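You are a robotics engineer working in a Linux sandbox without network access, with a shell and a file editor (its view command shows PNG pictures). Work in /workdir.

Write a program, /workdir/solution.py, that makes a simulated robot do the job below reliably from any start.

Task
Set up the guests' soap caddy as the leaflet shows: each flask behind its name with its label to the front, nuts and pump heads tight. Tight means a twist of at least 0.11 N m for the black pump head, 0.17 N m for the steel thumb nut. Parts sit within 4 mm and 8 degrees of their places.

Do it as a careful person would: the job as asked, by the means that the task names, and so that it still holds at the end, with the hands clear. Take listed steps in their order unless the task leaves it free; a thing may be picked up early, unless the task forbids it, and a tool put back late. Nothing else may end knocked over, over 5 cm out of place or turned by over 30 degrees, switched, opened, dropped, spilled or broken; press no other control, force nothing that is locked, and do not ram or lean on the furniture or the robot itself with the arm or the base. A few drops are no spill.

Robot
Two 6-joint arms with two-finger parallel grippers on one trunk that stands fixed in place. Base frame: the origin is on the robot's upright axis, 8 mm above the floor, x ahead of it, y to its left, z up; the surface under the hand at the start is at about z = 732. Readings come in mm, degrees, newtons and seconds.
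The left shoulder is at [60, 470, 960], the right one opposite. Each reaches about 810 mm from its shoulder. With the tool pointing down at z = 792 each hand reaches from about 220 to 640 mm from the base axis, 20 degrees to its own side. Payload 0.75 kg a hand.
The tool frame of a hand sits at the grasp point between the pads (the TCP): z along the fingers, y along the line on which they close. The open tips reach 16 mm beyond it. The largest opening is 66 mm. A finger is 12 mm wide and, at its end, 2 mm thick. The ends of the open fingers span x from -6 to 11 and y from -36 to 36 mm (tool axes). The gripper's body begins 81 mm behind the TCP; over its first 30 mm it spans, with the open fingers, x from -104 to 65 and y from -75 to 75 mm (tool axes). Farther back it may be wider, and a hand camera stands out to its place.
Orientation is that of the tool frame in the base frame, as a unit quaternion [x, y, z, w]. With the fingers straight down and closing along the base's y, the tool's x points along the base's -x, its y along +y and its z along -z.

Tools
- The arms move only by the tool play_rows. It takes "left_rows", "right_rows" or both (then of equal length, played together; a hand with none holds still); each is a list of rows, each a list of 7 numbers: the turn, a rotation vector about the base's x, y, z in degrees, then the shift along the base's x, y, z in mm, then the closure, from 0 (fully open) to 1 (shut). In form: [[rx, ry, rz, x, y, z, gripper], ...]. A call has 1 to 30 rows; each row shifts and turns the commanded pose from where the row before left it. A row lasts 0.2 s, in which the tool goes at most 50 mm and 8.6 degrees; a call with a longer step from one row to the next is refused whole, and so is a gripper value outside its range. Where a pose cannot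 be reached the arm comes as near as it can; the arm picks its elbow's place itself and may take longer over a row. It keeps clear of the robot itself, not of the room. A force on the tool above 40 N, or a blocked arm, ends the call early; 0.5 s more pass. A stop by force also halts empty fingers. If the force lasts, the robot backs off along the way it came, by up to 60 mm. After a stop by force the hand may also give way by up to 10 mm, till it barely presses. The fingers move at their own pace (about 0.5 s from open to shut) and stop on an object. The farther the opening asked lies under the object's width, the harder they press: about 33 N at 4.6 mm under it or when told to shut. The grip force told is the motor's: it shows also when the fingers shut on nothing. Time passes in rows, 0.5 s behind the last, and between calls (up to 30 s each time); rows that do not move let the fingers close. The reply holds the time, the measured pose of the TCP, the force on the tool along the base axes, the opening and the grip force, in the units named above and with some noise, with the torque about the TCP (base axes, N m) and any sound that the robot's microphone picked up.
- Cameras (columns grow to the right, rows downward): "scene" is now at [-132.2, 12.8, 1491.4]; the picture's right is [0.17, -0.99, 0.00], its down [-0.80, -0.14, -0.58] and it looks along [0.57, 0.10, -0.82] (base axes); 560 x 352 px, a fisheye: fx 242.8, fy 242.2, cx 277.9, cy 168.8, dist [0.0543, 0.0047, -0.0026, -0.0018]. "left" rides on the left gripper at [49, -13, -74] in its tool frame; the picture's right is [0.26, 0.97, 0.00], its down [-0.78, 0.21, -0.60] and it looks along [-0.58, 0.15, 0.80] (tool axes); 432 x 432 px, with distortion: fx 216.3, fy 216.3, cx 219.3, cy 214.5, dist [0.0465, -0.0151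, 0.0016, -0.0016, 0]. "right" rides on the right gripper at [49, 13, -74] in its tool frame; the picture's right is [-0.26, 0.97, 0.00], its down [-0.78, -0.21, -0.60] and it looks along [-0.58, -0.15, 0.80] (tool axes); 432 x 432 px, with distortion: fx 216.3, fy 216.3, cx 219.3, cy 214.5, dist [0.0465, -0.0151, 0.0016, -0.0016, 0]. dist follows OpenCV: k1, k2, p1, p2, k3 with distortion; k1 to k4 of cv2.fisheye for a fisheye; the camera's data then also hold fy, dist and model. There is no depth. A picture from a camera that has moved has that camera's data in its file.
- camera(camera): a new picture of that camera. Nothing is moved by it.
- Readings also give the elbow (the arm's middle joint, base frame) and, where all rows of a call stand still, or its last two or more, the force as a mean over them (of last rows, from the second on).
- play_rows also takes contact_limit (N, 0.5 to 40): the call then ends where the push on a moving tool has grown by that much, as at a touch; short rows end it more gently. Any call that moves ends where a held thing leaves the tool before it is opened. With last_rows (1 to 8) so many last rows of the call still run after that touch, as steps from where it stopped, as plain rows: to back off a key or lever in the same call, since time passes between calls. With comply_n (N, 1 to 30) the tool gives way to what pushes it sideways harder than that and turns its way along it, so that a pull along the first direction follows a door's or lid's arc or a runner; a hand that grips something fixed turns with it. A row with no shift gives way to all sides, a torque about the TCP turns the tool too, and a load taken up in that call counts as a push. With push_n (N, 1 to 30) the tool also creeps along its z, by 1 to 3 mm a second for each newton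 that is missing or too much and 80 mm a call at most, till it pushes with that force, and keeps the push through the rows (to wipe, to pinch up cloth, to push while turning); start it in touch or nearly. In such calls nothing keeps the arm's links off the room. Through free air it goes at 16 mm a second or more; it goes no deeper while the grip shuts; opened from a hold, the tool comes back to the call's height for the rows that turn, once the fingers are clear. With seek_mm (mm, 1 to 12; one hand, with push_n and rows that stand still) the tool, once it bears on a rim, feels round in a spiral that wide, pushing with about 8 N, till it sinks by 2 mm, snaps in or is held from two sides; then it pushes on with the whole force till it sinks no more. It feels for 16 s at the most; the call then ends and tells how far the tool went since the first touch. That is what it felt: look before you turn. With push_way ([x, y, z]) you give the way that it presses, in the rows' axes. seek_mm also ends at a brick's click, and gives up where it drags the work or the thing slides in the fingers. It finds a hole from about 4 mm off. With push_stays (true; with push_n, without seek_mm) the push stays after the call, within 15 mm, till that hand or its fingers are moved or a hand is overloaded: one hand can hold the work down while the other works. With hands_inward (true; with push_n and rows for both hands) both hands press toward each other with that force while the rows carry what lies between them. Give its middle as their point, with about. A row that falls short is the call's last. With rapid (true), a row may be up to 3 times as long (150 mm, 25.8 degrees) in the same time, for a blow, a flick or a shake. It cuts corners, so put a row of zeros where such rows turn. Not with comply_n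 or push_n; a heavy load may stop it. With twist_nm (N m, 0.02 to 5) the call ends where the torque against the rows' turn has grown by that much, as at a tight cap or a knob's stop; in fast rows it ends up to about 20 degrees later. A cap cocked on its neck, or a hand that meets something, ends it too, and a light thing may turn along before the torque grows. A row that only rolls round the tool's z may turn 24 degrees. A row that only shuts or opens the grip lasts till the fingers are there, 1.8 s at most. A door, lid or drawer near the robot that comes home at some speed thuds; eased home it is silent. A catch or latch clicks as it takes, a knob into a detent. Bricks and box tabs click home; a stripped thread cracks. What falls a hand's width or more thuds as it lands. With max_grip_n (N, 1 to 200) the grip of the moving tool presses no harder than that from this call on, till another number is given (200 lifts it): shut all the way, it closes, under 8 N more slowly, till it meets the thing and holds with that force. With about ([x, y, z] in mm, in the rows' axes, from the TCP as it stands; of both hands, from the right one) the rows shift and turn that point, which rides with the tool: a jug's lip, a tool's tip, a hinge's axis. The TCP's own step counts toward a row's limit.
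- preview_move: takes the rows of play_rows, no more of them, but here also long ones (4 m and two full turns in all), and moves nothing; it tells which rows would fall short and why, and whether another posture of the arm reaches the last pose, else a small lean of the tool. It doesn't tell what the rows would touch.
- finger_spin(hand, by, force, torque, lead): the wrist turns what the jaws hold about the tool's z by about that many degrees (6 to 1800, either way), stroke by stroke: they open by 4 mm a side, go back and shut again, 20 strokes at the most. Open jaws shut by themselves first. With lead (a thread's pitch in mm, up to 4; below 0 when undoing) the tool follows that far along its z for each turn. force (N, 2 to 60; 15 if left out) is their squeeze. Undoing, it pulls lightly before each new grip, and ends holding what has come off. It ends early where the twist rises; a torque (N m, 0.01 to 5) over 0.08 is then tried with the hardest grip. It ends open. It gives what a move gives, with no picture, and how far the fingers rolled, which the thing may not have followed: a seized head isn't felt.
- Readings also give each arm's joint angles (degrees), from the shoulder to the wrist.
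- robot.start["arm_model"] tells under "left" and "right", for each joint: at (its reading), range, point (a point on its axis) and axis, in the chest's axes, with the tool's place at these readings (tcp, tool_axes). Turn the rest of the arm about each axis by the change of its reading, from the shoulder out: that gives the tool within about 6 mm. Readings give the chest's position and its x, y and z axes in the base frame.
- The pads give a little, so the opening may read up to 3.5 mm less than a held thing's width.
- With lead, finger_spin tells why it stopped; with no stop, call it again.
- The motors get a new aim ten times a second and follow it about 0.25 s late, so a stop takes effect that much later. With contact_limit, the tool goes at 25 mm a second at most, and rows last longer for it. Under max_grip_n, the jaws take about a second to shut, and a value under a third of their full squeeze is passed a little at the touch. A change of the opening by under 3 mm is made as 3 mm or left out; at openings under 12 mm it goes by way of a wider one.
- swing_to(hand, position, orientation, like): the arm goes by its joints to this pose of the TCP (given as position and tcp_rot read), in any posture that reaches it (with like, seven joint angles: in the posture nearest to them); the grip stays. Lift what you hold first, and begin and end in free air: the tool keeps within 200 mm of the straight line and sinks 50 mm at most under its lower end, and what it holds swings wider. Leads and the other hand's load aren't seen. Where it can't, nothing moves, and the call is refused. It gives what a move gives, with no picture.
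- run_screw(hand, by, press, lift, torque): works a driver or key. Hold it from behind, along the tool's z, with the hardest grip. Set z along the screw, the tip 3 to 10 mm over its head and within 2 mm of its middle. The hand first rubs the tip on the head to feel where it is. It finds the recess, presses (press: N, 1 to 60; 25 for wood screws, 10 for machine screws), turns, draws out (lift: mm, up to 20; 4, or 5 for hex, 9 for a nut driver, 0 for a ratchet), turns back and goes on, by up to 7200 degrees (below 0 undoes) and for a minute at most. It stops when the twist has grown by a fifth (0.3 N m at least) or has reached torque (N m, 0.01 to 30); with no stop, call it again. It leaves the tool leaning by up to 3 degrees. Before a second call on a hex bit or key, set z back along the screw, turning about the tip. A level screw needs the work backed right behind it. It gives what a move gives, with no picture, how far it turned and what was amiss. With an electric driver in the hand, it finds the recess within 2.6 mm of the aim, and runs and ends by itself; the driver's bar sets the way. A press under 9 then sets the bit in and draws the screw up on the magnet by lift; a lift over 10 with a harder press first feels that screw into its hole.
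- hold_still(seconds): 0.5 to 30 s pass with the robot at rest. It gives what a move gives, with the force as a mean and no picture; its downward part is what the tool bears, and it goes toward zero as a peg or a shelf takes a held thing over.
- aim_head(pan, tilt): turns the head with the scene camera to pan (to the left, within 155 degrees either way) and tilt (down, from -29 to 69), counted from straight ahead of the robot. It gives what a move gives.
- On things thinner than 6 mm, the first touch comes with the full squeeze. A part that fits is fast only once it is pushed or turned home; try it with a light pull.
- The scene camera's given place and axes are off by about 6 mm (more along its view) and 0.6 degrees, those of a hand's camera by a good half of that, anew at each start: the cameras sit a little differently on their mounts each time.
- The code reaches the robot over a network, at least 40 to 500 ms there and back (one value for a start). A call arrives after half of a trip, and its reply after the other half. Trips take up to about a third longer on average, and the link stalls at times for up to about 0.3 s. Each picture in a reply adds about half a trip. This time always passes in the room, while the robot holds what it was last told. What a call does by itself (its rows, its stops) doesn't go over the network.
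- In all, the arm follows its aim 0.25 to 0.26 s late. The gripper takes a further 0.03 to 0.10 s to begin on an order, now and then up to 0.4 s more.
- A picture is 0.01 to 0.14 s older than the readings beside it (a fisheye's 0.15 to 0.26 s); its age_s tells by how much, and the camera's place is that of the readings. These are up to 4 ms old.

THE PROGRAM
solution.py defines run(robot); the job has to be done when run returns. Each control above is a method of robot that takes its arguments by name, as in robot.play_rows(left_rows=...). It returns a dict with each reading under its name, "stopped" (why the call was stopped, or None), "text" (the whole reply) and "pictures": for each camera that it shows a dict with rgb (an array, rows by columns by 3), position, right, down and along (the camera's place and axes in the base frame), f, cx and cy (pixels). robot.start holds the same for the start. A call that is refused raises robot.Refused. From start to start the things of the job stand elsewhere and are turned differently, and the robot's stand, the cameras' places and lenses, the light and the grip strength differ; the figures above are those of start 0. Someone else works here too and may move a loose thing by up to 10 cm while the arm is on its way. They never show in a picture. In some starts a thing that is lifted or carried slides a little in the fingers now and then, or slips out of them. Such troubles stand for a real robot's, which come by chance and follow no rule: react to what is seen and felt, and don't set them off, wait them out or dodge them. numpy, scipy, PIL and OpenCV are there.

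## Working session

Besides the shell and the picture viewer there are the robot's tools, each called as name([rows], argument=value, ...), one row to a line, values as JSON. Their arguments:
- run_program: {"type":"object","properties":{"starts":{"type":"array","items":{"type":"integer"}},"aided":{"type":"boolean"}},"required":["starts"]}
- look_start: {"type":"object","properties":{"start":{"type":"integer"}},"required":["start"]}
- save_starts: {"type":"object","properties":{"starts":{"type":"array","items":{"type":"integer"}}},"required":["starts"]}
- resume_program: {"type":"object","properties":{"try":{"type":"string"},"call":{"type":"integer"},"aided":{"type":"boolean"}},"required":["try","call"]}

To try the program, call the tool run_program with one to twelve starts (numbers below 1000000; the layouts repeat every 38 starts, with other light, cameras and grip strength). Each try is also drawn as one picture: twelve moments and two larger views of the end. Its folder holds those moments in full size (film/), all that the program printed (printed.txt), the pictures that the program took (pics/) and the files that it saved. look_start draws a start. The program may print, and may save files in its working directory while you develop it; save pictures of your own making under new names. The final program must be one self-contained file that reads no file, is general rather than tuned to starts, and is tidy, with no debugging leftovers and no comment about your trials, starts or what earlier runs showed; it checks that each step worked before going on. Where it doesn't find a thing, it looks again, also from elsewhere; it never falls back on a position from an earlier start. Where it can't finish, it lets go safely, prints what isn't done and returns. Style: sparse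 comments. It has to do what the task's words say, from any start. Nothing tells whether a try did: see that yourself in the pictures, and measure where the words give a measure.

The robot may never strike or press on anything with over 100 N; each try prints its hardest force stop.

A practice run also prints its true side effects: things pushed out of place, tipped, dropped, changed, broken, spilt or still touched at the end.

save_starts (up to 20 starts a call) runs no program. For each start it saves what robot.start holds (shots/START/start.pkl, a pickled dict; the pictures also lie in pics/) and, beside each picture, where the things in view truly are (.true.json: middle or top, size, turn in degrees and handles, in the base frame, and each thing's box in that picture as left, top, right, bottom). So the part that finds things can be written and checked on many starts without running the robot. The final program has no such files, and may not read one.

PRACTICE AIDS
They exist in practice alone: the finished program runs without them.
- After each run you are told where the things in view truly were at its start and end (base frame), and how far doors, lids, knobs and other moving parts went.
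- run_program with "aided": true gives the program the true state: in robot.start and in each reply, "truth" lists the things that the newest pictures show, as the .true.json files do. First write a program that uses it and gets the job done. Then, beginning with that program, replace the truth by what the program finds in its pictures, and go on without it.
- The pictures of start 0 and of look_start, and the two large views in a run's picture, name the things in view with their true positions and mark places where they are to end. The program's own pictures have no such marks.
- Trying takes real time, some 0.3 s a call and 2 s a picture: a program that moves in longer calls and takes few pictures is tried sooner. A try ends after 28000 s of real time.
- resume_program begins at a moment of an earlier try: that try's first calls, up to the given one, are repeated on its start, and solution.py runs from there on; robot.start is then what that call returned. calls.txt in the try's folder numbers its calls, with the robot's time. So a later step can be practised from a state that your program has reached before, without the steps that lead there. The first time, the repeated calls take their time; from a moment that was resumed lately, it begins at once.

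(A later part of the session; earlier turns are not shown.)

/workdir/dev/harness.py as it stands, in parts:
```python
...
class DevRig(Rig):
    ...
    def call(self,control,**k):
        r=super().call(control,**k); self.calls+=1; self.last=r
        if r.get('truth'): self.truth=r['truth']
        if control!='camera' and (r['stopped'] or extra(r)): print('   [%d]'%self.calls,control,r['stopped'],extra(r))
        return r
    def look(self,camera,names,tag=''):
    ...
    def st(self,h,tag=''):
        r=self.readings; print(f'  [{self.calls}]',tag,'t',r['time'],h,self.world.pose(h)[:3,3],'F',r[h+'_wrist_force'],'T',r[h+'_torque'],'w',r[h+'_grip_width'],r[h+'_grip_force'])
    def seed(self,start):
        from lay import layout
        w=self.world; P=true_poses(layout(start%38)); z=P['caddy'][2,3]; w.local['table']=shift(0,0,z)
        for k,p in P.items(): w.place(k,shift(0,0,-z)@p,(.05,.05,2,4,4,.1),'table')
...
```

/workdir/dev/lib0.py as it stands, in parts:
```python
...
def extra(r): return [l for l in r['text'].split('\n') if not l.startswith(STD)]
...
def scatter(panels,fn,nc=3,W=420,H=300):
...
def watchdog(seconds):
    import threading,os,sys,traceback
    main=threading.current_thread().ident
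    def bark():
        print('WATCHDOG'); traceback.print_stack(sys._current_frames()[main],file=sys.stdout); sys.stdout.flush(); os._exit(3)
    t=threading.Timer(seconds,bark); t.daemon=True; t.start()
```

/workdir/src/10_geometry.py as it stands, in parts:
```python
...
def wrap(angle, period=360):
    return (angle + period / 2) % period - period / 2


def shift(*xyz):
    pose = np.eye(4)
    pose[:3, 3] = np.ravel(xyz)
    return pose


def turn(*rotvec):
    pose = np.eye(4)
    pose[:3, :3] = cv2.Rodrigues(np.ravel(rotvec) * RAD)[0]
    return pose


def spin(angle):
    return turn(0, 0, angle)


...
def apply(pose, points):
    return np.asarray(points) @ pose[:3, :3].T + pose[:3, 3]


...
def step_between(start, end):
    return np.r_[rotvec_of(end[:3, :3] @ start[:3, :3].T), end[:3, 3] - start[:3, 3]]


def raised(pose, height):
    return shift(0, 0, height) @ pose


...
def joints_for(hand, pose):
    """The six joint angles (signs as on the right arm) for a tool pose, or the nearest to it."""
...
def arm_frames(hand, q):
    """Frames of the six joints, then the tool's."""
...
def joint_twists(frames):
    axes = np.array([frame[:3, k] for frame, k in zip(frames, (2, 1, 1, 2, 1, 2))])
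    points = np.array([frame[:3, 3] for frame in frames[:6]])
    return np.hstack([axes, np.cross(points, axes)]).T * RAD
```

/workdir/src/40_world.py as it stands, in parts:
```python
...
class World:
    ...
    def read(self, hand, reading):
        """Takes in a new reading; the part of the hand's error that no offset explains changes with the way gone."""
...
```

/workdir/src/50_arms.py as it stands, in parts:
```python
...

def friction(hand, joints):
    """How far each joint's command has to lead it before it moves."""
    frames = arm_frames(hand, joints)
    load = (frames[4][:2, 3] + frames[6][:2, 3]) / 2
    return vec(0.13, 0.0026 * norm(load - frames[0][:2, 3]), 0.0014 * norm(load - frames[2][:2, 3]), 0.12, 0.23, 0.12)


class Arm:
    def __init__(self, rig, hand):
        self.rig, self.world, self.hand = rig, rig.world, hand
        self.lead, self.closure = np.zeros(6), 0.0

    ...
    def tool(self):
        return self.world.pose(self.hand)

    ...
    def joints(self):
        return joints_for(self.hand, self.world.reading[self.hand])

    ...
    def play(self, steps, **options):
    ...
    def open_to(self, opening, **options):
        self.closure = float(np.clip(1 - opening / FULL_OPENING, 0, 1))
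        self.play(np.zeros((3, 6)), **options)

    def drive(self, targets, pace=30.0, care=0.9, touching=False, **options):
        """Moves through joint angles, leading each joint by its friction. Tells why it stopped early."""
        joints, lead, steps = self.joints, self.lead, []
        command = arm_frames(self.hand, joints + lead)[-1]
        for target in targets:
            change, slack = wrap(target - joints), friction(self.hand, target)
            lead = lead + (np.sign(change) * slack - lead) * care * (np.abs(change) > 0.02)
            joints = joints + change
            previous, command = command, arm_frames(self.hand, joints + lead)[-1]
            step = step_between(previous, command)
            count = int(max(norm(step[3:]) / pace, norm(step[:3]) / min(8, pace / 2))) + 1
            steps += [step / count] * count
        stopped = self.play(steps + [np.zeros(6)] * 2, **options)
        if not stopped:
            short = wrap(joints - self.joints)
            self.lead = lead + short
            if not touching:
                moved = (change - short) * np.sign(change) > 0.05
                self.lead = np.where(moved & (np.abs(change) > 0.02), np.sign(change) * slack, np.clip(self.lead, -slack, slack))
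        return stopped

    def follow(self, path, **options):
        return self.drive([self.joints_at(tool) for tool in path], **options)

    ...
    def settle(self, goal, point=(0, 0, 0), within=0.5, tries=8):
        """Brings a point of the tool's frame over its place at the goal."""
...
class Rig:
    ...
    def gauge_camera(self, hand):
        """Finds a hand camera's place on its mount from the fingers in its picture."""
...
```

resume_program(try="016_start34", call=41, aided=true)

```text
start 34: the program ran to its end; ended at 173 s after 59 calls; force stops 0; side effects: none; picture: runs/017_start34/film.png
truly, at the start (base frame, mm): black bottle caddy middle [417.0, 27.0, 810.0], turned -89.0 degrees; steel drip dish middle [554.0, 308.0, 744.0], turned 65.0 degrees; teal shampoo flask middle [431.0, 326.0, 808.0], turned -109.0 degrees; pink conditioner flask middle [525.0, 449.0, 808.0], turned -116.0 degrees; orange shower gel flask middle [331.0, 259.0, 808.0], turned 41.0 degrees; silver lock plate middle [239.0, 15.0, 754.0], turned -93.0 degrees; steel thumb nut middle [443.0, -138.0, 745.0], turned -40.0 degrees; steel thumb nut middle [347.0, -292.0, 745.0], turned -5.0 degrees; black pump head middle [426.0, -210.0, 826.0], turned -86.0 degrees; black pump head middle [430.0, -271.0, 826.0], turned -86.0 degrees; black pump head middle [434.0, -333.0, 826.0], turned -86.0 degrees; grey drying stand middle [437.0, -271.0, 794.0], turned -86.0 degrees; grey plate rest middle [239.0, 15.0, 744.0], turned -93.0 degrees
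truly, at the end (base frame, mm): black bottle caddy middle [411.0, 14.0, 810.0], turned -96.0 degrees; steel drip dish middle [554.0, 308.0, 744.0], turned 65.0 degrees; teal shampoo flask middle [431.0, 326.0, 808.0], turned -109.0 degrees; pink conditioner flask middle [525.0, 449.0, 808.0], turned -116.0 degrees; orange shower gel flask middle [331.0, 259.0, 808.0], turned 41.0 degrees; silver lock plate middle [239.0, 15.0, 754.0], turned -93.0 degrees; steel thumb nut middle [443.0, -138.0, 745.0], turned -40.0 degrees; steel thumb nut middle [425.0, -100.0, 884.0], turned 147.0 degrees; black pump head middle [426.0, -210.0, 826.0], turned -86.0 degrees; black pump head middle [430.0, -271.0, 826.0], turned -86.0 degrees; black pump head middle [434.0, -333.0, 826.0], turned -86.0 degrees; grey drying stand middle [437.0, -271.0, 794.0], turned -86.0 degrees; grey plate rest middle [239.0, 15.0, 744.0], turned -93.0 degrees; notebook middle [715.0, -291.0, 744.0], turned -10.0 degrees
h, approached as far as the arm can: row 4 (row 4: the arm is stretched; short by 2.0 mm and 4.0 degrees)']
  [33] turn t 138.5 right [434.4 -89.1 884.1] F [0.2, 0.5, -0.7] T [0.23, -0.14, 0.03] w 20.0 32.8
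[ 45.9  65.8  15.3  -1.1 116.5 -13.8] [([434.0, -93.0, 884.0], 3.0, 0)]
   [36] play_rows None ['right hand out of reach, approached as far as the arm can: row 4 (row 4: the arm is stretched; short by 2.0 mm and 11.0 degrees)']
  [37] back t 148.0 right [434.4 -92.2 886.1] F [0.9, 0.9, 6.1] T [0.33, -0.78, -0.01] w 22.0 33.1
   [38] play_rows None ['right hand out of reach, approached as far as the arm can: row 7 (row 7: the arm is stretched; short by 2.0 mm and 8.0 degrees)']
  [38] turn t 150.6 right [427.5 -91.  882.6] F [-5.6, -0.7, 0.3] T [0.72, 0.07, -0.02] w 20.3 32.6
[ 46.2  65.3  17.   -1.  117.3  52.9] [([433.0, -93.0, 884.0], -111.0, 0)]
   [41] play_rows None ['right hand out of reach, approached as far as the arm can: row 4 (row 4: the arm is stretched; short by 2.0 mm and 12.0 degrees)']
  [42] back t 155.9 right [429.8 -94.8 888.8] F [-3.1, -2.9, 1.8] T [0.05, -0.25, 0.01] w 20.3 33.0
   [43] play_rows stopped in row 6 (right hand): the torque grew by the amount asked; the commanded pose is now the measured one []
  [43] turn t 158.2 right [424.5 -89.2 884.7] F [-0.1, 0.9, 7.4] T [0.29, -0.33, -0.09] w 20.9 33.1
[ 46.3  66.5  14.4   0.  119.1  74.1] [([431.0, -96.0, 884.0], 169.0, 0)]
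  [45] more t 160.1 right [425.  -89.2 884.6] F [6.4, 6.1, 5.4] T [0.02, 0.02, 0.07] w 20.9 32.9
[ 46.2  65.5  16.3   0.1 117.9  77.3] [([432.0, -96.0, 884.0], 165.0, 0)]
  [47] more t 161.9 right [424.7 -89.1 884.6] F [-3.7, -4.5, -5.7] T [0.62, -0.05, 0.09] w 20.9 32.5
[ 46.2  64.9  17.5   0.1 117.2  80.6] [([432.0, -96.0, 884.0], 161.0, 0)]
  [49] more t 163.7 right [424.5 -88.7 884.4] F [-5.0, -5.4, -5.7] T [0.68, 0.0, 0.08] w 20.9 33.0
[ 46.2  64.5  18.3   0.3 116.7  84.3] [([432.0, -96.0, 884.0], 158.0, 0)]
  [51] more t 165.5 right [424.7 -88.1 884.2] F [7.5, 8.2, 5.2] T [0.51, 0.32, 0.13] w 20.9 32.8
[ 46.3  64.8  17.8   0.1 116.9  88.1] [([432.0, -96.0, 884.0], 155.0, 0)]
  [53] more t 167.3 right [423.9 -87.5 884.1] F [-4.1, -2.9, -5.6] T [0.6, 0.0, 0.13] w 20.9 33.8
[ 46.4  64.6  18.1   0.2 116.7  92.2] [([431.0, -96.0, 884.0], 153.0, 0)]
  [55] more t 169.1 right [423.1 -86.8 883.9] F [-6.8, -5.0, -6.6] T [0.68, -0.14, 0.12] w 20.7 33.0
[ 46.5  65.   17.5   0.2 117.   96.5] [([430.0, -96.0, 884.0], 151.0, 0)]
[([425.0, -100.0, 884.0], 147.0, 0)]
```

```bash
cd /workdir && head -30 runs/017_start34/printed.txt | cut -c1-220
```

```text
[([445.0, -84.0, 888.0], -135.0, 0)]
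  [3] turn t 64.4 right [443.5 -81.2 902.3] F [5.4, 5.8, 1.6] T [-0.16, 0.13, 0.04] w 22.7 32.6
[ 45.4  41.9  56.    0.1  80.9 139.6] [([445.0, -84.0, 888.0], 84.0, 0)]
  [7] back t 72.3 right [440.3 -82.5 897.4] F [-3.8, -3.0, 1.1] T [0.01, 0.05, 0.04] w 22.5 33.2
  [8] turn t 76.4 right [441.8 -86.6 896.7] F [2.8, 2.6, 11.6] T [-0.28, 0.13, 0.08] w 22.3 33.0
[ 44.5  43.4  54.4   1.7  83.9 138.9] [([442.0, -86.0, 887.0], 173.0, 0)]
  [12] back t 83.8 right [441.7 -84.4 885.9] F [6.5, 4.8, 1.3] T [-0.12, -0.04, 0.02] w 19.8 33.1
  [13] turn t 88.0 right [440.8 -84.9 885. ] F [5.8, 6.3, 6.7] T [-0.13, 0.09, 0.05] w 19.4 32.6
[ 44.3  47.4  49.4   2.9  88.3 138.4] [([442.0, -87.0, 886.0], -98.0, 0)]
  [17] back t 95.4 right [440.5 -86.  874.7] F [-1.1, -1.0, -2.5] T [0.72, -0.15, -0.05] w 17.8 33.2
  [18] turn t 101.9 right [438.5 -79.6 872.7] F [4.8, 8.6, -0.9] T [0.15, -0.41, 0.01] w 17.5 33.0
[ 44.4  53.4  40.7   4.1  95.2 139.1] [([441.0, -91.0, 885.0], -62.0, 0)]
  [22] back t 114.0 right [443.7 -89.8 872.1] F [7.5, 1.3, -1.3] T [0.97, 0.07, 0.04] w 20.0 33.0
   [23] play_rows None ['right hand out of reach, approached as far as the arm can: row 6 (row 6: the arm is stretched; short by 2.0 mm and 16.0 degrees)']
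  [23] turn t 116.6 right [439.8 -82.9 881.6] F [-3.2, -1.0, -2.8] T [0.26, -0.68, 0.05] w 17.3 33.8
[ 46.1  66.7  13.5  -1.8 115.  -35.5] [([441.0, -87.0, 892.0], 165.0, 3)]
   [26] play_rows None ['right hand out of reach, approached as far as the arm can: row 3 (row 3: the arm is stretched; short by 2.0 mm and 3.0 degrees)']
  [27] back t 125.8 right [438.8 -86.9 883.8] F [-0.8, -1.7, 3.0] T [0.41, -0.59, -0.01] w 22.1 33.3
   [28] play_rows None ['right hand out of reach, approached as far as the arm can: row 4 (row 4: the arm is stretched; short by 2.0 mm and 19.0 degrees)']
  [28] turn t 127.5 right [435.5 -84.7 882.9] F [-0.1, 0.7, -0.2] T [0.18, 0.15, 0.06] w 20.0 32.6
[ 46.1  64.7  17.4  -1.  114.1 -28.8] [([434.0, -93.0, 885.0], 89.0, 0)]
   [31] play_rows None ['right hand out of reach, approached as far as the arm can: row 4 (row 4: the arm is stretched; short by 2.0 mm and 19.0 degrees)']
  [32] back t 137.0 right [435.6 -89.  885.6] F [-1.6, -1.1, -3.5] T [0.38, -0.61, 0.08] w 22.5 32.9
   [33] play_rows None ['right hand out of reach, approached as far as the arm can: row 4 (row 4: the arm is stretched; short by 2.0 mm and 4.0 degrees)']
  [33] turn t 138.5 right [434.4 -89.1 884.1] F [0.2, 0.5, -0.7] T [0.23, -0.14, 0.03] w 20.0 32.8
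[ 45.9  65.8  15.3  -1.1 116.5 -13.8] [([434.0, -93.0, 884.0], 3.0, 0)]
   [36] play_rows None ['right hand out of reach, approached as far as the arm can: row 4 (row 4: the arm is stretched; short by 2.0 mm and 11.0 degrees)']
  [37] back t 148.0 right [434.4 -92.2 886.1] F [0.9, 0.9, 6.1] T [0.33, -0.78, -0.01] w 22.0 33.1
   [38] play_rows None ['right hand out of reach, approached as far as the arm can: row 7 (row 7: the arm is stretched; short by 2.0 mm and 8.0 degrees)']
  [38] turn t 150.6 right [427.5 -91.  882.6] F [-5.6, -0.7, 0.3] T [0.72, 0.07, -0.02] w 20.3 32.6
```

```bash
cd /workdir && cat > solution.py <<'E'
import sys; sys.path.insert(0,'/workdir/dev')
from harness import *
def run(robot):
    watchdog(500)
    rig=Rig(robot); w=rig.world; log=[]; rng=np.random.default_rng(int(robot.start['left_position'][0]*10))
    C={h:w.reading[h] for h in HANDS}; Q={h:joints_for(h,C[h]) for h in HANDS}
    def note(tag,ch):
        for h in HANDS: log.append((h,tag,C[h],w.reading[h],ch[h],rig.readings['time'],rig.readings[h+'_wrist_force'],rig.readings[h+'_torque']))
    def go(q,tag):
        n=int(max(np.abs(q[h]-Q[h]).sum() for h in HANDS)/4)+1; R={}; ch={}
        for h in HANDS:
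            P=[arm_frames(h,Q[h]+(q[h]-Q[h])*k/n)[-1] for k in range(n+1)]
            R[h+'_rows']=[[*map(float,step_between(a,b)),0] for a,b in zip(P,P[1:])]+[[0]*7]*2
            ch[h]=q[h]-Q[h]; C[h]=P[-1]; Q[h]=q[h]
        for i in range(0,n+2,30):
            r=rig.call('play_rows',**{k:v[i:i+30] for k,v in R.items()})
            if r['stopped'] or extra(r): print(tag,r['stopped'],extra(r))
        note(tag,ch)
    Z={h:np.zeros(6) for h in HANDS}; note('start',Z)
    go({h:joints_for(h,shift(300,350*SIDE[h],1100)@DOWNWARD) for h in HANDS},'x')
    for k,(r,z,tl,az) in enumerate([(280,1000,0,25),(340,980,0,50),(420,1030,0,40),(500,1040,0,30),(520,1000,0,40),(450,1040,40,35),(600,1040,20,30),(670,1040,40,30),(400,1040,0,30)]):
        q={h:joints_for(h,shift(*SHOULDER[h][:2],z)@spin(-az*SIDE[h])@shift(r,0,0)@turn(0,-tl,0)@DOWNWARD) for h in HANDS}
        for roll in (-120,0,120)[::1-2*(k%2)]:
            o=vec(0,-2,3,0,0,roll); d=rng.choice([-1,1],6)*vec(1,2.5,1.5,1,1,1)
            go({h:q[h]+o+d for h in HANDS},'x'); go({h:q[h]+o-d for h in HANDS},k)
    for i in range(4):
      for h in HANDS:
        r=rig.call('play_rows',**{h+'_rows':[[0,0,0,0,0,4*(-1)**i,0]]*20},contact_limit=.5); print(r['stopped'],w.reading[h][:3,3]); p=w.reading[h]
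        rig.call('hold_still',seconds=2); print(step_between(p,w.reading[h]))
        C[h]=p if r['stopped'] else raised(C[h],80*(-1)**i); Q[h]=joints_for(h,C[h])
      note('stop',Z)
      for s in(1,-1): go({h:q[h]+s*vec(1,2.5,1.5,1,1,1)+vec(3,0,0,0,0,0) for h in HANDS},'after')
    pickle.dump(log,open('log.pkl','wb'))
E
```

```text
(no output)
```

run_program(starts=[34,13])

```text
start 34: the program ran to its end; ended at 328 s after 103 calls; force stops 0; side effects: none; picture: runs/018_start34/film.png
truly, at the start (base frame, mm): black bottle caddy middle [417.0, 27.0, 810.0], turned -89.0 degrees; steel drip dish middle [554.0, 308.0, 744.0], turned 65.0 degrees; teal shampoo flask middle [431.0, 326.0, 808.0], turned -109.0 degrees; pink conditioner flask middle [525.0, 449.0, 808.0], turned -116.0 degrees; orange shower gel flask middle [331.0, 259.0, 808.0], turned 41.0 degrees; silver lock plate middle [239.0, 15.0, 754.0], turned -93.0 degrees; steel thumb nut middle [443.0, -138.0, 745.0], turned -40.0 degrees; steel thumb nut middle [347.0, -292.0, 745.0], turned -5.0 degrees; black pump head middle [426.0, -210.0, 826.0], turned -86.0 degrees; black pump head middle [430.0, -271.0, 826.0], turned -86.0 degrees; black pump head middle [434.0, -333.0, 826.0], turned -86.0 degrees; grey drying stand middle [437.0, -271.0, 794.0], turned -86.0 degrees; grey plate rest middle [239.0, 15.0, 744.0], turned -93.0 degrees
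truly, at the end (base frame, mm): black bottle caddy middle [417.0, 27.0, 810.0], turned -89.0 degrees; steel drip dish middle [554.0, 308.0, 744.0], turned 65.0 degrees; teal shampoo flask middle [431.0, 326.0, 808.0], turned -109.0 degrees; pink conditioner flask middle [525.0, 449.0, 808.0], turned -116.0 degrees; orange shower gel flask middle [331.0, 259.0, 808.0], turned 41.0 degrees; silver lock plate middle [239.0, 15.0, 754.0], turned -93.0 degrees; steel thumb nut middle [443.0, -138.0, 745.0], turned -40.0 degrees; steel thumb nut middle [347.0, -292.0, 745.0], turned -5.0 degrees; black pump head middle [426.0, -210.0, 826.0], turned -86.0 degrees; black pump head middle [430.0, -271.0, 826.0], turned -86.0 degrees; black pump head middle [434.0, -333.0, 826.0], turned -86.0 degrees; grey drying stand middle [437.0, -271.0, 794.0], turned -86.0 degrees; soap caddy leaflet middle [742.0, 339.0, 870.0], turned -96.0 degrees; notebook middle [715.0, -291.0, 744.0], turned -10.0 degrees; grey plate rest middle [239.0, 15.0, 744.0], turned -93.0 degrees
stopped in row 2 (left hand): the force on the tool changed by as much as was asked; the commanded pose now lies on the row's line, as far along as the tool got [ 384.5  272.1 1021.2]
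[ 0.1  0.1 -0.  -0.5  0.   0. ]
stopped in row 2 (right hand): the force on the tool changed by as much as was asked; the commanded pose now lies on the row's line, as far along as the tool got [ 399.3 -278.4 1022.9]
[0. 0. 0. 0. 0. 0.]
stopped in row 2 (left hand): the force on the tool changed by as much as was asked; the commanded pose now lies on the row's line, as far along as the tool got [ 417.1  278.9 1053. ]
[ 0.   0.1  0.1 -0.1  0.1  0. ]
stopped in row 2 (right hand): the force on the tool changed by as much as was asked; the commanded pose now lies on the row's line, as far along as the tool got [ 404.2 -257.7 1051.5]
[0. 0. 0. 0. 0. 0.]
stopped in row 2 (left hand): the force on the tool changed by as much as was asked; the commanded pose now lies on the row's line, as far along as the tool got [ 417.6  278.8 1057.7]
[ 0.   0.   0.   0.   0.  -0.1]
stopped in row 2 (right hand): the force on the tool changed by as much as was asked; the commanded pose now lies on the row's line, as far along as the tool got [ 404.4 -255.8 1056.5]
[0.  0.  0.  0.2 0.2 0. ]
stopped in row 2 (left hand): the force on the tool changed by as much as was asked; the commanded pose now lies on the row's line, as far along as the tool got [ 416.6  278.8 1054.8]
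[0. 0. 0. 0. 0. 0.]
stopped in row 2 (right hand): the force on the tool changed by as much as was asked; the commanded pose now lies on the row's line, as far along as the tool got [ 404.3 -257.  1049.7]
[-0.   0.1 -0.   0.   0.   0. ]

start 13: the program ran to its end; ended at 354 s after 103 calls; force stops 0; side effects: none; picture: runs/018_start13/film.png
truly, at the start (base frame, mm): black bottle caddy middle [399.0, 27.0, 803.0], turned -78.0 degrees; steel drip dish middle [256.0, 316.0, 737.0], turned 53.0 degrees; teal shampoo flask middle [496.0, 320.0, 801.0], turned -84.0 degrees; pink conditioner flask middle [378.0, 357.0, 801.0], turned -107.0 degrees; orange shower gel flask middle [488.0, 243.0, 801.0], turned -109.0 degrees; silver lock plate middle [217.0, 39.0, 747.0], turned -89.0 degrees; steel thumb nut middle [388.0, -282.0, 738.0], turned 7.0 degrees; steel thumb nut middle [297.0, -264.0, 738.0], turned -62.0 degrees; black pump head middle [533.0, -207.0, 819.0], turned -115.0 degrees; black pump head middle [507.0, -263.0, 819.0], turned -115.0 degrees; black pump head middle [480.0, -320.0, 819.0], turned -115.0 degrees; grey plate rest middle [217.0, 39.0, 737.0], turned -89.0 degrees; grey drying stand middle [513.0, -266.0, 787.0], turned -115.0 degrees
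truly, at the end (base frame, mm): black bottle caddy middle [399.0, 27.0, 803.0], turned -78.0 degrees; steel drip dish middle [256.0, 316.0, 737.0], turned 53.0 degrees; teal shampoo flask middle [496.0, 320.0, 801.0], turned -84.0 degrees; pink conditioner flask middle [378.0, 357.0, 801.0], turned -107.0 degrees; orange shower gel flask middle [488.0, 243.0, 801.0], turned -109.0 degrees; silver lock plate middle [217.0, 39.0, 747.0], turned -89.0 degrees; steel thumb nut middle [388.0, -282.0, 738.0], turned 7.0 degrees; steel thumb nut middle [297.0, -264.0, 738.0], turned -62.0 degrees; black pump head middle [533.0, -207.0, 819.0], turned -115.0 degrees; black pump head middle [507.0, -263.0, 819.0], turned -115.0 degrees; black pump head middle [480.0, -320.0, 819.0], turned -115.0 degrees; grey drying stand middle [513.0, -266.0, 787.0], turned -115.0 degrees; soap caddy leaflet middle [665.0, 262.0, 863.0], turned -103.0 degrees; notebook middle [707.0, -322.0, 737.0], turned -10.0 degrees; grey plate rest middle [217.0, 39.0, 737.0], turned -89.0 degrees
stopped in row 4 (left hand): the force on the tool changed by as much as was asked; the commanded pose now lies on the row's line, as far along as the tool got [ 391.   268.  1055.4]
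[-0.1 -0.2 -0.1  0.8 -0.5 -2.4]
stopped in row 2 (right hand): the force on the tool changed by as much as was asked; the commanded pose now lies on the row's line, as far along as the tool got [ 397.3 -288.1 1051.1]
[0.  0.  0.  0.1 0.  0. ]
stopped in row 2 (left hand): the force on the tool changed by as much as was asked; the commanded pose now lies on the row's line, as far along as the tool got [ 417.7  278.3 1054.3]
[0. 0. 0. 0. 0. 0.]
stopped in row 2 (right hand): the force on the tool changed by as much as was asked; the commanded pose now lies on the row's line, as far along as the tool got [ 404.9 -257.5 1051.7]
[0. 0. 0. 0. 0. 0.]
stopped in row 2 (left hand): the force on the tool changed by as much as was asked; the commanded pose now lies on the row's line, as far along as the tool got [ 418.6  278.3 1055.6]
[-0.3 -0.2 -0.1  0.2 -0.5 -5.4]
stopped in row 2 (right hand): the force on the tool changed by as much as was asked; the commanded pose now lies on the row's line, as far along as the tool got [ 405.1 -256.7 1056.2]
[0.  0.  0.  0.1 0.  0. ]
stopped in row 2 (left hand): the force on the tool changed by as much as was asked; the commanded pose now lies on the row's line, as far along as the tool got [ 417.6  277.7 1050.1]
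[ 0.   0.   0.  -0.1  0.1  0. ]
stopped in row 2 (right hand): the force on the tool changed by as much as was asked; the commanded pose now lies on the row's line, as far along as the tool got [ 403.7 -258.  1050.8]
[ 0.   0.   0.  -0.1  0.   0. ]
```

```bash
cd /workdir/dev && cat > t8.py <<'E'
from core import *
from scipy.optimize import least_squares
np.set_printoptions(precision=2)
P=[[] for _ in range(6)]
def lever(h,q,hand_only=120):
    fr=arm_frames(h,q); J=joint_twists(fr)/RAD
    tq=lambda p:J.T@np.r_[np.cross(p,-UP),-UP]
    return tq((fr[4][:3,3]+fr[6][:3,3])/2)/1000, tq(apply(fr[6],(-100,0,-100)))/1000-tq(apply(fr[6],(0,0,-100)))/1000
for d in sorted(glob.glob('/workdir/runs/018*')):
    log=pickle.load(open(d+'/log.pkl','rb'))
    for h in HANDS:
        D=[(C,R,ch,joints_for(h,R)) for hh,tag,C,R,ch,t,F,M in log if hh==h and isinstance(tag,int)]
        LV=[lever(h,x[3]) for x in D]; FR=[friction(h,x[3]) for x in D]
        def res(p,full=True):
            out=[]
            for (C,R,ch,q),(lv,lx),fr in zip(D,LV,FR):
                lead=wrap(joints_for(h,shift(p[3:6])@C@turn(p[:3]))-q)
                out.append(lead-np.sign(ch)*fr*p[6:12]-full*(lv*np.r_[0,p[12:16],0]))
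            return np.ravel(out)
        r=least_squares(res,np.r_[np.zeros(6),np.ones(6),np.zeros(4)],loss='soft_l1',f_scale=.2)
        R0=[x[3] for x in log if x[0]==h][0]
        print(d[-8:],h,r.x[:6],r.x[6:12],r.x[12:],r.fun.reshape(-1,6).std(0),'\n   lead0',wrap(joints_for(h,shift(r.x[3:6])@R0@turn(r.x[:3]))-joints_for(h,R0)),lever(h,joints_for(h,R0))[0]*np.r_[0,r.x[12:16],0])
        e=res(r.x,False).reshape(-1,6)
        for j in range(6): P[j].append((np.array([l[0][j] if j in(1,2,4) else l[1][j] if j else x[3][0] for l,x in zip(LV,D)]),e[:,j]))
scatter([(str(j),P[j]) for j in range(6)],'/workdir/pics/m.png',3,420,300)
E
timeout 200 python t8.py
```

```text
_start13 left [ 1.13 -0.54  0.4   0.63  0.22  7.95] [0.86 0.85 0.93 1.4  1.25 1.36] [-2.41 -2.08 52.35  1.88] [0.17 0.41 0.54 0.15 0.37 0.28] 
   lead0 [ 0.12 -0.69 -0.5  -0.09 -0.07  0.5 ] [ 0.   -1.09 -0.61  0.01 -0.    0.  ]
_start13 right [-1.06 -0.92  0.14 -2.44 -1.74  7.86] [1.1  0.99 0.8  0.29 0.87 0.63] [ -3.52  -0.65 -50.44   2.33] [0.19 0.23 0.33 0.2  0.21 0.34] 
   lead0 [ 0.14 -1.51  0.63 -0.06 -0.52  0.27] [ 0.   -1.49 -0.19 -0.   -0.   -0.  ]
_start34 left [ 1.09 -0.48 -0.18 -2.66  2.86  6.93] [1.28 0.93 1.02 1.23 0.62 1.22] [-2.73 -1.1  29.47 -1.56] [0.12 0.24 0.41 0.18 0.26 0.26] 
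   lead0 [-0.06 -1.54  0.8  -0.13 -0.44 -0.26] [ 0.   -1.14 -0.33  0.    0.    0.  ]
_start34 right [-0.95 -0.91 -0.09  1.98  2.92  8.32] [1.7  0.92 0.69 1.17 0.79 0.36] [-2.59 -1.52 17.48 -3.13] [0.24 0.44 0.61 0.24 0.31 0.28] 
   lead0 [ 0.09 -0.34 -1.08 -0.14  0.11  0.01] [ 0.   -1.16 -0.45 -0.    0.    0.  ]
```

View /workdir/pics/m.png

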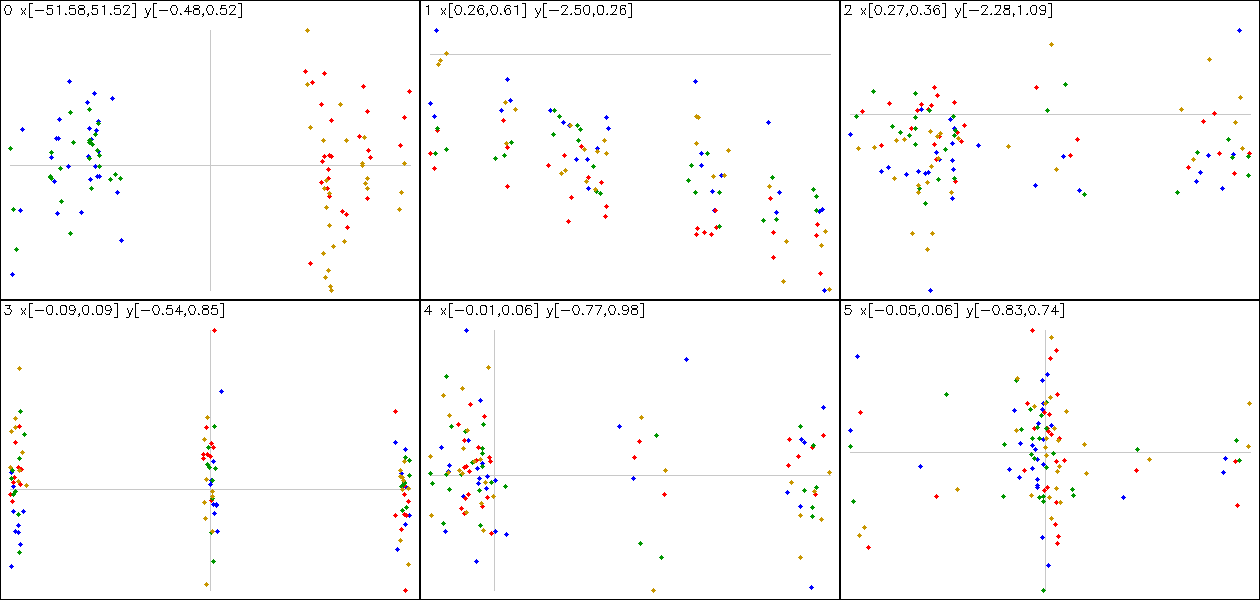

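```bash
cd /workdir && python - <<'E'
p='src/50_arms.py'; s=open(p).read()
s=s.replace('''def friction(hand, joints):
    """How far each joint's command has to lead it before it moves."""
    frames = arm_frames(hand, joints)
    load = (frames[4][:2, 3] + frames[6][:2, 3]) / 2
    return vec(0.13, 0.0026 * norm(load - frames[0][:2, 3]), 0.0014 * norm(load - frames[2][:2, 3]), 0.12, 0.23, 0.12)
''','''def lead_for(hand, joints, way):
    """How far each joint's command has to lead it, against friction and weight, to move it this way."""
    frames = arm_frames(hand, joints)
    load = (frames[4][:2, 3] + frames[6][:2, 3]) / 2
    friction = vec(0.14, 0.0025 * norm(load - frames[0][:2, 3]), 0.0013 * norm(load - frames[2][:2, 3]), 0.12, 0.22, 0.12)
    return friction * (np.sign(way) - vec(0, 1.1, 1, 0, 0, 0))
''')
s=s.replace('''            change, slack = wrap(target - joints), friction(self.hand, target)
            lead = lead + (np.sign(change) * slack - lead) * care * (np.abs(change) > 0.02)
''','''            change = wrap(target - joints)
            lead = lead + (lead_for(self.hand, target, change) - lead) * care * (np.abs(change) > 0.02)
''')
s=s.replace('''                moved = (change - short) * np.sign(change) > 0.05
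                self.lead = np.where(moved & (np.abs(change) > 0.02), np.sign(change) * slack, np.clip(self.lead, -slack, slack))
''','''                moved = ((change - short) * np.sign(change) > 0.05) & (np.abs(change) > 0.02)
                low, high, moving = (lead_for(self.hand, joints, way) for way in (-1, 1, change))
                self.lead = np.where(moved, moving, np.clip(self.lead, low, high))
''')
s=s.replace("self.lead, self.closure = np.zeros(6), 0.0","self.lead, self.closure = lead_for(hand, self.joints, 0), 0.0")
open(p,'w').write(s)
E
cat > solution.py <<'E'
import sys; sys.path.insert(0,'/workdir/dev')
from harness import *
def run(robot):
    watchdog(900)
    rig=DevRig(robot); w=rig.world; h='right'; a=rig.arms[h]; a.closure=1.; a.lead=vec(0,.3,.1,0,0,0)
    def tr():
        rig.call('camera',camera='left'); return [(t['centre'],t['yaw'],t['tilt']) for t in rig.truth if ('nut' in t['name'] or 'bottle' in t['name']) and t['centre'][2]>800]
    base=a.tool@spin(-a.joints[5])
    def roll(to,dz=0,**k):
        return a.follow([raised(base,dz)@spin(x) for x in np.linspace(a.joints[5],to,int(abs(to-a.joints[5])/15)+2)[1:]],**k)
    for i in range(9):
        s=roll(140,-.8*i-1,twist_nm=.1,touching=True); rig.st(h,'turn'); print(a.joints,tr())
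        if s: break
        a.open_to(36); roll(-140,-.8*i-1); a.settle(raised(base,-.8*i-1)@spin(-140),within=.7); a.open_to(0); rig.st(h,'back')
    for i in range(16):
        a.play([np.r_[w.reading[h][:3,2]*5,0,0,0]]+[np.zeros(6)]*5); rig.st(h,'more'); print(a.joints,tr())
    a.open_to(50); a.follow([raised(a.tool,80)]); print(tr())
E
```

```text
(no output)
```

resume_program(try="016_start34", call=41, aided=true)

```text
start 34: the program ran to its end; ended at 320 s after 115 calls; force stops 0; side effects: none; picture: runs/019_start34/film.png
truly, at the start (base frame, mm): black bottle caddy middle [417.0, 27.0, 810.0], turned -89.0 degrees; steel drip dish middle [554.0, 308.0, 744.0], turned 65.0 degrees; teal shampoo flask middle [431.0, 326.0, 808.0], turned -109.0 degrees; pink conditioner flask middle [525.0, 449.0, 808.0], turned -116.0 degrees; orange shower gel flask middle [331.0, 259.0, 808.0], turned 41.0 degrees; silver lock plate middle [239.0, 15.0, 754.0], turned -93.0 degrees; steel thumb nut middle [443.0, -138.0, 745.0], turned -40.0 degrees; steel thumb nut middle [347.0, -292.0, 745.0], turned -5.0 degrees; black pump head middle [426.0, -210.0, 826.0], turned -86.0 degrees; black pump head middle [430.0, -271.0, 826.0], turned -86.0 degrees; black pump head middle [434.0, -333.0, 826.0], turned -86.0 degrees; grey drying stand middle [437.0, -271.0, 794.0], turned -86.0 degrees; grey plate rest middle [239.0, 15.0, 744.0], turned -93.0 degrees
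truly, at the end (base frame, mm): black bottle caddy middle [426.0, 26.0, 810.0], turned -85.0 degrees; steel drip dish middle [554.0, 308.0, 744.0], turned 65.0 degrees; teal shampoo flask middle [431.0, 326.0, 808.0], turned -109.0 degrees; pink conditioner flask middle [525.0, 449.0, 808.0], turned -116.0 degrees; orange shower gel flask middle [331.0, 259.0, 808.0], turned 41.0 degrees; silver lock plate middle [239.0, 15.0, 754.0], turned -93.0 degrees; steel thumb nut middle [443.0, -138.0, 745.0], turned -40.0 degrees; steel thumb nut middle [461.0, -83.0, 882.0], turned -131.0 degrees; black pump head middle [426.0, -210.0, 826.0], turned -86.0 degrees; black pump head middle [430.0, -271.0, 826.0], turned -86.0 degrees; black pump head middle [434.0, -333.0, 826.0], turned -86.0 degrees; grey drying stand middle [437.0, -271.0, 794.0], turned -86.0 degrees; grey plate rest middle [239.0, 15.0, 744.0], turned -93.0 degrees; notebook middle [715.0, -291.0, 744.0], turned -10.0 degrees
2.0], -133.0, 0)]
  [91] more t 294.0 right [442.8 -85.7 895.1] F [-1.4, -2.5, 0.9] T [0.11, -0.08, 0.23] w 22.7 32.9
[ 45.4  41.4  58.3  -0.9  79.3 -52.7] [([417.0, 25.0, 810.0], -89.0, 0), ([443.0, -87.0, 882.0], -136.0, 0)]
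  [93] more t 296.2 right [442.5 -86.9 895.3] F [-1.7, -4.4, 0.3] T [0.12, -0.09, 0.3] w 22.7 33.1
[ 45.4  41.3  58.5  -1.   79.4 -47.8] [([417.0, 25.0, 810.0], -89.0, 0), ([443.0, -87.0, 882.0], -136.0, 0)]
  [95] more t 298.4 right [442.1 -87.6 895.1] F [-7.2, -8.0, 0.0] T [0.14, 0.0, 0.24] w 22.3 32.8
[ 45.5  41.3  58.5  -1.2  79.7 -42.6] [([417.0, 25.0, 810.0], -89.0, 0), ([443.0, -87.0, 882.0], -136.0, 0)]
  [97] more t 300.6 right [442.5 -88.5 895.1] F [-0.3, -1.4, 8.6] T [0.05, 0.18, 0.16] w 22.1 33.5
[ 45.4  41.4  58.4  -1.4  79.9 -37. ] [([417.0, 25.0, 810.0], -89.0, 0), ([444.0, -87.0, 882.0], -136.0, 0)]
  [99] more t 302.9 right [442.8 -89.2 895.3] F [-2.5, -5.2, 8.7] T [0.03, 0.19, 0.3] w 22.0 33.1
[ 45.4  41.3  58.5  -1.6  79.8 -32.9] [([418.0, 25.0, 811.0], -89.0, 0), ([445.0, -86.0, 882.0], -136.0, 0)]
  [101] more t 305.1 right [442.7 -89.9 895.2] F [-5.7, -7.6, 6.4] T [0.14, 0.15, 0.25] w 21.4 32.9
[ 45.4  41.3  58.5  -1.7  80.  -27.2] [([418.0, 25.0, 811.0], -89.0, 1), ([446.0, -86.0, 882.0], -136.0, 1)]
  [103] more t 307.3 right [442.1 -90.9 895.2] F [-7.7, -9.4, 8.2] T [0.14, 0.13, 0.12] w 20.7 32.5
[ 45.4  41.2  58.7  -1.8  80.1 -21.8] [([418.0, 25.0, 811.0], -89.0, 1), ([446.0, -86.0, 882.0], -136.0, 1)]
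  [105] more t 309.6 right [442.5 -91.3 895.3] F [-7.2, -10.2, 6.9] T [0.11, 0.25, 0.25] w 20.5 32.6
[ 45.5  41.2  58.6  -2.1  80.2 -17.1] [([419.0, 25.0, 811.0], -89.0, 1), ([448.0, -86.0, 882.0], -136.0, 1)]
  [107] more t 311.8 right [444.7 -91.7 895. ] F [-5.6, -7.4, -0.8] T [-0.12, 0.12, -0.06] w 19.1 33.5
[ 45.5  41.3  58.6  -2.6  79.9 -10.9] [([421.0, 25.0, 810.0], -87.0, 0), ([452.0, -86.0, 882.0], -134.0, 0)]
  [109] more t 314.0 right [445.  -91.8 895. ] F [-4.6, -6.8, -0.1] T [-0.1, 0.24, 0.07] w 18.2 33.3
[45.5 41.3 58.5 -2.8 80.  -6.2] [([422.0, 25.0, 810.0], -87.0, 0), ([453.0, -86.0, 882.0], -133.0, 0)]
   [111] play_rows stopped in row 4 (right hand): the held thing left the tool; the commanded pose is now the measured one []
  [111] more t 316.0 right [445.3 -92.3 895.2] F [4.3, 5.8, 5.9] T [-0.12, 0.11, -0.05] w 0.0 25.9
[45.6 41.3 58.5 -3.2 80.  -0.9] [([426.0, 26.0, 810.0], -85.0, 0), ([461.0, -83.0, 882.0], -131.0, 0)]
[([426.0, 26.0, 810.0], -85.0, 0), ([461.0, -83.0, 882.0], -131.0, 0)]
```

```bash
cd /workdir && head -38 runs/019_start34/printed.txt | cut -c1-150
```

```text
  [1] turn t 66.5 right [443.5 -81.1 902.4] F [-6.6, -6.8, 0.6] T [0.13, -0.19, 0.02] w 22.7 32.5
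[ 45.5  42.4  55.1  -0.4  81.8 139.9] [([417.0, 27.0, 810.0], -89.0, 0), ([445.0, -84.0, 888.0], 84.0, 0)]
  [9] back t 84.0 right [442.4 -82.7 900.8] F [9.3, 10.6, 0.5] T [-0.35, 0.1, -0.03] w 22.9 33.4
  [11] turn t 95.8 right [443.7 -83.5 899.9] F [-5.7, -5.0, 5.1] T [0.11, -0.11, 0.03] w 22.7 33.6
[ 45.1  41.5  57.2   0.4  80.  139.6] [([417.0, 27.0, 810.0], -89.0, 0), ([445.0, -84.0, 887.0], 167.0, 0)]
  [21] back t 115.4 right [442.6 -82.3 898.4] F [9.3, 9.3, -0.4] T [-0.04, 0.15, 0.0] w 22.9 33.1
  [23] turn t 125.0 right [442.8 -84.  901. ] F [7.2, 6.7, -7.1] T [-0.1, 0.16, 0.01] w 22.9 33.4
[ 45.   41.4  57.2   0.5  80.4 139.4] [([417.0, 26.0, 812.0], -89.0, 1), ([444.0, -85.0, 889.0], -112.0, 1)]
  [29] back t 139.1 right [445.  -84.5 900.7] F [6.7, 4.9, -0.4] T [-0.3, 0.19, 0.0] w 22.7 33.6
  [31] turn t 149.7 right [443.9 -83.6 900.2] F [4.1, 1.2, 1.5] T [-0.24, 0.15, 0.07] w 22.7 33.0
[ 45.   41.8  56.6   0.5  80.7 139.2] [([418.0, 25.0, 810.0], -89.0, 0), ([445.0, -87.0, 885.0], -31.0, 0)]
  [40] back t 167.8 right [443.8 -84.4 900.1] F [-4.9, -5.4, -0.7] T [0.07, -0.16, 0.0] w 22.7 32.8
  [42] turn t 182.2 right [441.8 -85.7 899.7] F [5.4, 3.3, 2.4] T [-0.12, 0.23, 0.06] w 22.7 32.8
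[ 45.1  41.   58.2   0.3  79.8 139.8] [([417.0, 25.0, 810.0], -89.0, 0), ([443.0, -87.0, 884.0], 51.0, 0)]
  [49] back t 197.6 right [444.7 -84.5 900. ] F [-1.5, -4.2, 4.5] T [-0.15, -0.03, 0.0] w 22.7 33.4
  [51] turn t 207.1 right [443.  -82.3 898.5] F [6.7, 3.2, 9.3] T [-0.18, 0.19, 0.02] w 22.7 33.2
[ 45.1  41.7  57.1   0.6  80.  140. ] [([417.0, 25.0, 810.0], -89.0, 0), ([444.0, -87.0, 884.0], 136.0, 0)]
  [59] back t 223.8 right [442.9 -84.3 898.2] F [2.1, 2.0, 3.6] T [-0.12, 0.08, 0.03] w 22.9 32.5
  [61] turn t 233.3 right [445.4 -83.6 896.9] F [3.0, -1.2, 11.5] T [-0.3, 0.31, 0.05] w 22.9 33.0
[ 44.9  42.8  55.3   0.6  81.6 139.6] [([418.0, 25.0, 810.0], -89.0, 0), ([446.0, -86.0, 883.0], -143.0, 0)]
  [69] back t 250.0 right [443.7 -83.9 897.5] F [-0.8, -3.3, 0.7] T [0.08, 0.17, 0.05] w 22.7 33.0
  [71] turn t 261.4 right [441.5 -85.3 898.9] F [-1.7, -4.7, -7.1] T [-0.1, 0.08, 0.06] w 22.7 32.7
[ 45.1  41.3  57.7   0.3  80.3 140. ] [([417.0, 25.0, 811.0], -89.0, 0), ([443.0, -86.0, 884.0], -63.0, 0)]
  [78] back t 276.8 right [443.9 -84.5 895.5] F [5.5, 3.9, 0.5] T [-0.05, 0.12, 0.01] w 22.7 33.1
   [79] play_rows stopped in row 9 (right hand): the torque grew by the amount asked; the commanded pose is now the measured one []
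  [79] turn t 280.6 right [443.2 -86.  895.3] F [5.7, 5.6, 8.1] T [-0.18, 0.24, -0.18] w 22.7 32.5
[ 45.1  41.3  58.4  -0.   79.2 -81.4] [([417.0, 25.0, 810.0], -89.0, 0), ([443.0, -87.0, 882.0], -119.0, 0)]
  [81] more t 282.9 right [442.9 -86.  895.3] F [1.4, 2.7, 1.3] T [-0.13, 0.2, 0.16] w 22.7 32.9
[ 45.1  41.2  58.6  -0.2  79.1 -77.6] [([417.0, 25.0, 810.0], -89.0, 0), ([443.0, -87.0, 882.0], -123.0, 0)]
  [83] more t 285.1 right [442.8 -86.  895.3] F [1.6, 0.9, 1.7] T [-0.04, 0.11, 0.19] w 22.7 32.6
[ 45.1  41.2  58.6  -0.1  79.1 -73. ] [([417.0, 25.0, 810.0], -89.0, 0), ([443.0, -87.0, 882.0], -126.0, 0)]
  [85] more t 287.3 right [442.9 -85.4 895.1] F [2.0, 0.7, 1.2] T [-0.07, 0.13, 0.22] w 22.7 33.4
[ 45.2  41.4  58.4  -0.3  79.2 -67.8] [([417.0, 25.0, 810.0], -89.0, 0), ([443.0, -87.0, 882.0], -127.0, 0)]
  [87] more t 289.5 right [442.9 -85.3 895.1] F [3.6, 3.0, 1.0] T [-0.06, 0.1, 0.23] w 22.7 33.0
[ 45.2  41.4  58.3  -0.3  79.2 -63.1] [([417.0, 25.0, 810.0], -89.0, 0), ([443.0, -87.0, 882.0], -130.0, 0)]
  [89] more t 291.7 right [442.8 -85.3 895.1] F [-1.6, -2.4, -0.3] T [0.13, -0.04, 0.25] w 22.7 32.4
[ 45.4  41.3  58.4  -0.7  79.1 -57.6] [([417.0, 25.0, 810.0], -89.0, 0), ([443.0, -87.0, 882.0], -133.0, 0)]
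  [91] more t 294.0 right [442.8 -85.7 895.1] F [-1.4, -2.5, 0.9] T [0.11, -0.08, 0.23] w 22.7 32.9
```

```bash
cd /workdir && cat > solution.py <<'E'
import sys; sys.path.insert(0,'/workdir/dev')
from harness import *
def run(robot):
    watchdog(400)
    rig=DevRig(robot); w=rig.world; rig.seed(13)
    for h in HANDS: rig.arms[h].follow([shift(300,400*SIDE[h],1080)@DOWNWARD]); rig.gauge_camera(h)
    h='right'; a=rig.arms[h]
    rig.call('aim_head',pan=0,tilt=50); rig.look('scene',['caddy',*FLASKS])
    a.follow([shift(330,-100,1030)@spin(90)@DOWNWARD]); rig.look(h,['caddy','plate'])
    for yaw in(90,175,0,-90):
        a.follow([shift(290,-130,1000)@spin(y)@DOWNWARD for y in (45,yaw)]); rig.look(h,['caddy','plate'])
        for x in(260,240,220,200,180):
            r=robot.preview_move(right_rows=[[0,0,0,x-290,0,0,0]]+[[0,0,0,0,0,-20,0]]*12); print(yaw,x,r['text'][:170].replace('\n',' | '))
    a.follow([shift(290,-150,1000)@spin(y)@DOWNWARD for y in (45,175)]); a.follow([shift(300,-170,830)@spin(175)@DOWNWARD]); rig.look(h,['plate'])
    a.follow([shift(300,-170,830)@spin(135)@turn(0,-15,0)@DOWNWARD]); rig.look(h,['plate'])
E
```

```text
(no output)
```

run_program(starts=[13], aided=true)

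```text
start 13: the program ran to its end; ended at 63 s after 42 calls; force stops 0; side effects: none; picture: runs/020_start13/film.png
truly, at the start (base frame, mm): black bottle caddy middle [399.0, 27.0, 803.0], turned -78.0 degrees; steel drip dish middle [256.0, 316.0, 737.0], turned 53.0 degrees; teal shampoo flask middle [496.0, 320.0, 801.0], turned -84.0 degrees; pink conditioner flask middle [378.0, 357.0, 801.0], turned -107.0 degrees; orange shower gel flask middle [488.0, 243.0, 801.0], turned -109.0 degrees; silver lock plate middle [217.0, 39.0, 747.0], turned -89.0 degrees; steel thumb nut middle [388.0, -282.0, 738.0], turned 7.0 degrees; steel thumb nut middle [297.0, -264.0, 738.0], turned -62.0 degrees; black pump head middle [533.0, -207.0, 819.0], turned -115.0 degrees; black pump head middle [507.0, -263.0, 819.0], turned -115.0 degrees; black pump head middle [480.0, -320.0, 819.0], turned -115.0 degrees; grey plate rest middle [217.0, 39.0, 737.0], turned -89.0 degrees; grey drying stand middle [513.0, -266.0, 787.0], turned -115.0 degrees
truly, at the end (base frame, mm): black bottle caddy middle [399.0, 27.0, 803.0], turned -78.0 degrees; steel drip dish middle [256.0, 316.0, 737.0], turned 53.0 degrees; teal shampoo flask middle [496.0, 320.0, 801.0], turned -84.0 degrees; pink conditioner flask middle [378.0, 357.0, 801.0], turned -107.0 degrees; orange shower gel flask middle [488.0, 243.0, 801.0], turned -109.0 degrees; silver lock plate middle [217.0, 39.0, 747.0], turned -89.0 degrees; black pump head middle [533.0, -207.0, 819.0], turned -115.0 degrees; grey drying stand middle [513.0, -266.0, 787.0], turned -115.0 degrees; grey plate rest middle [217.0, 39.0, 737.0], turned -89.0 degrees; notebook middle [707.0, -322.0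, 737.0], turned -10.0 degrees
is in reach
90 240 every row is in reach
90 220 right hand would fall short: row 11, 12, 13 (row 11: the arm would meet the robot's body; short by 11.0 mm and 0.0 degrees; no clear posture reaches the last pose from he
90 200 right hand would fall short: row 10, 11, 12, 13 (row 10: the arm would meet the robot's body; short by 16.0 mm and 0.0 degrees; no clear posture reaches the last pose fro
90 180 right hand would fall short: row 10, 11, 12, 13 (row 10: the arm would meet the robot's body; short by 16.0 mm and 0.0 degrees; no clear posture reaches the last pose fro
#3 [12] right  caddy 0.73/1044/1.2 e[-1.  -0.8 -2.7 -1.8] | plate 0.81/438/2.0 e[-0.4 -1.8 -0.2 -1.9] 0.1s
175 260 every row is in reach
175 240 every row is in reach
175 220 every row is in reach
175 200 right hand would fall short: row 12, 13 (row 12: the arm would meet the robot's body; short by 11.0 mm and 0.0 degrees; no clear posture reaches the last pose from here; 
175 180 right hand would fall short: row 10, 11, 12, 13 (row 10: the arm would meet the robot's body; short by 15.0 mm and 0.0 degrees; no clear posture reaches the last pose fro
#4 [14] right  caddy 0.61/918/0.8 e[-1.  -0.8 -2.8 -2.1] | plate 0.83/180/1.0 e[-0.5 -1.8 -0.1 -2.2] 0.1s
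0 260 every row is in reach
0 240 every row is in reach
0 220 every row is in reach
0 200 right hand would fall short: row 12, 13 (row 12: the arm would meet the robot's body; short by 8.0 mm and 0.0 degrees; no clear posture reaches the last pose from here; i
0 180 right hand would fall short: row 9, 10, 11, 12, 13 (row 9: the arm would meet the robot's body; short by 6.0 mm and 0.0 degrees; no clear posture reaches the last pose fr
#5 [16] right  caddy 0.70/228/0.8 e[-1.  -0.8 -2.8 -2.4] | plate 0.82/204/0.8 e[-0.5 -1.9 -0.1 -2.5] 0.1s
-90 260 every row is in reach
-90 240 every row is in reach
-90 220 right hand would fall short: row 11, 12, 13 (row 11: the arm would meet the robot's body; short by 20.0 mm and 0.0 degrees; no clear posture reaches the last pose from he
-90 200 right hand would fall short: row 9, 10, 11, 12, 13 (row 9: the arm would meet the robot's body; short by 6.0 mm and 0.0 degrees; no clear posture reaches the last pose fr
-90 180 right hand would fall short: row 9, 10, 11, 12, 13 (row 9: the arm would meet the robot's body; short by 6.0 mm and 0.0 degrees; no clear posture reaches the last pose fr
#6 [20] right  plate 0.84/78/0.5 e[-0.5 -1.8 -0.1 -2.3] 0.0s
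#7 [22] right  plate 0.80/412/1.3 e[-0.4 -1.8 -0.5 -0.5] 0.1s
```

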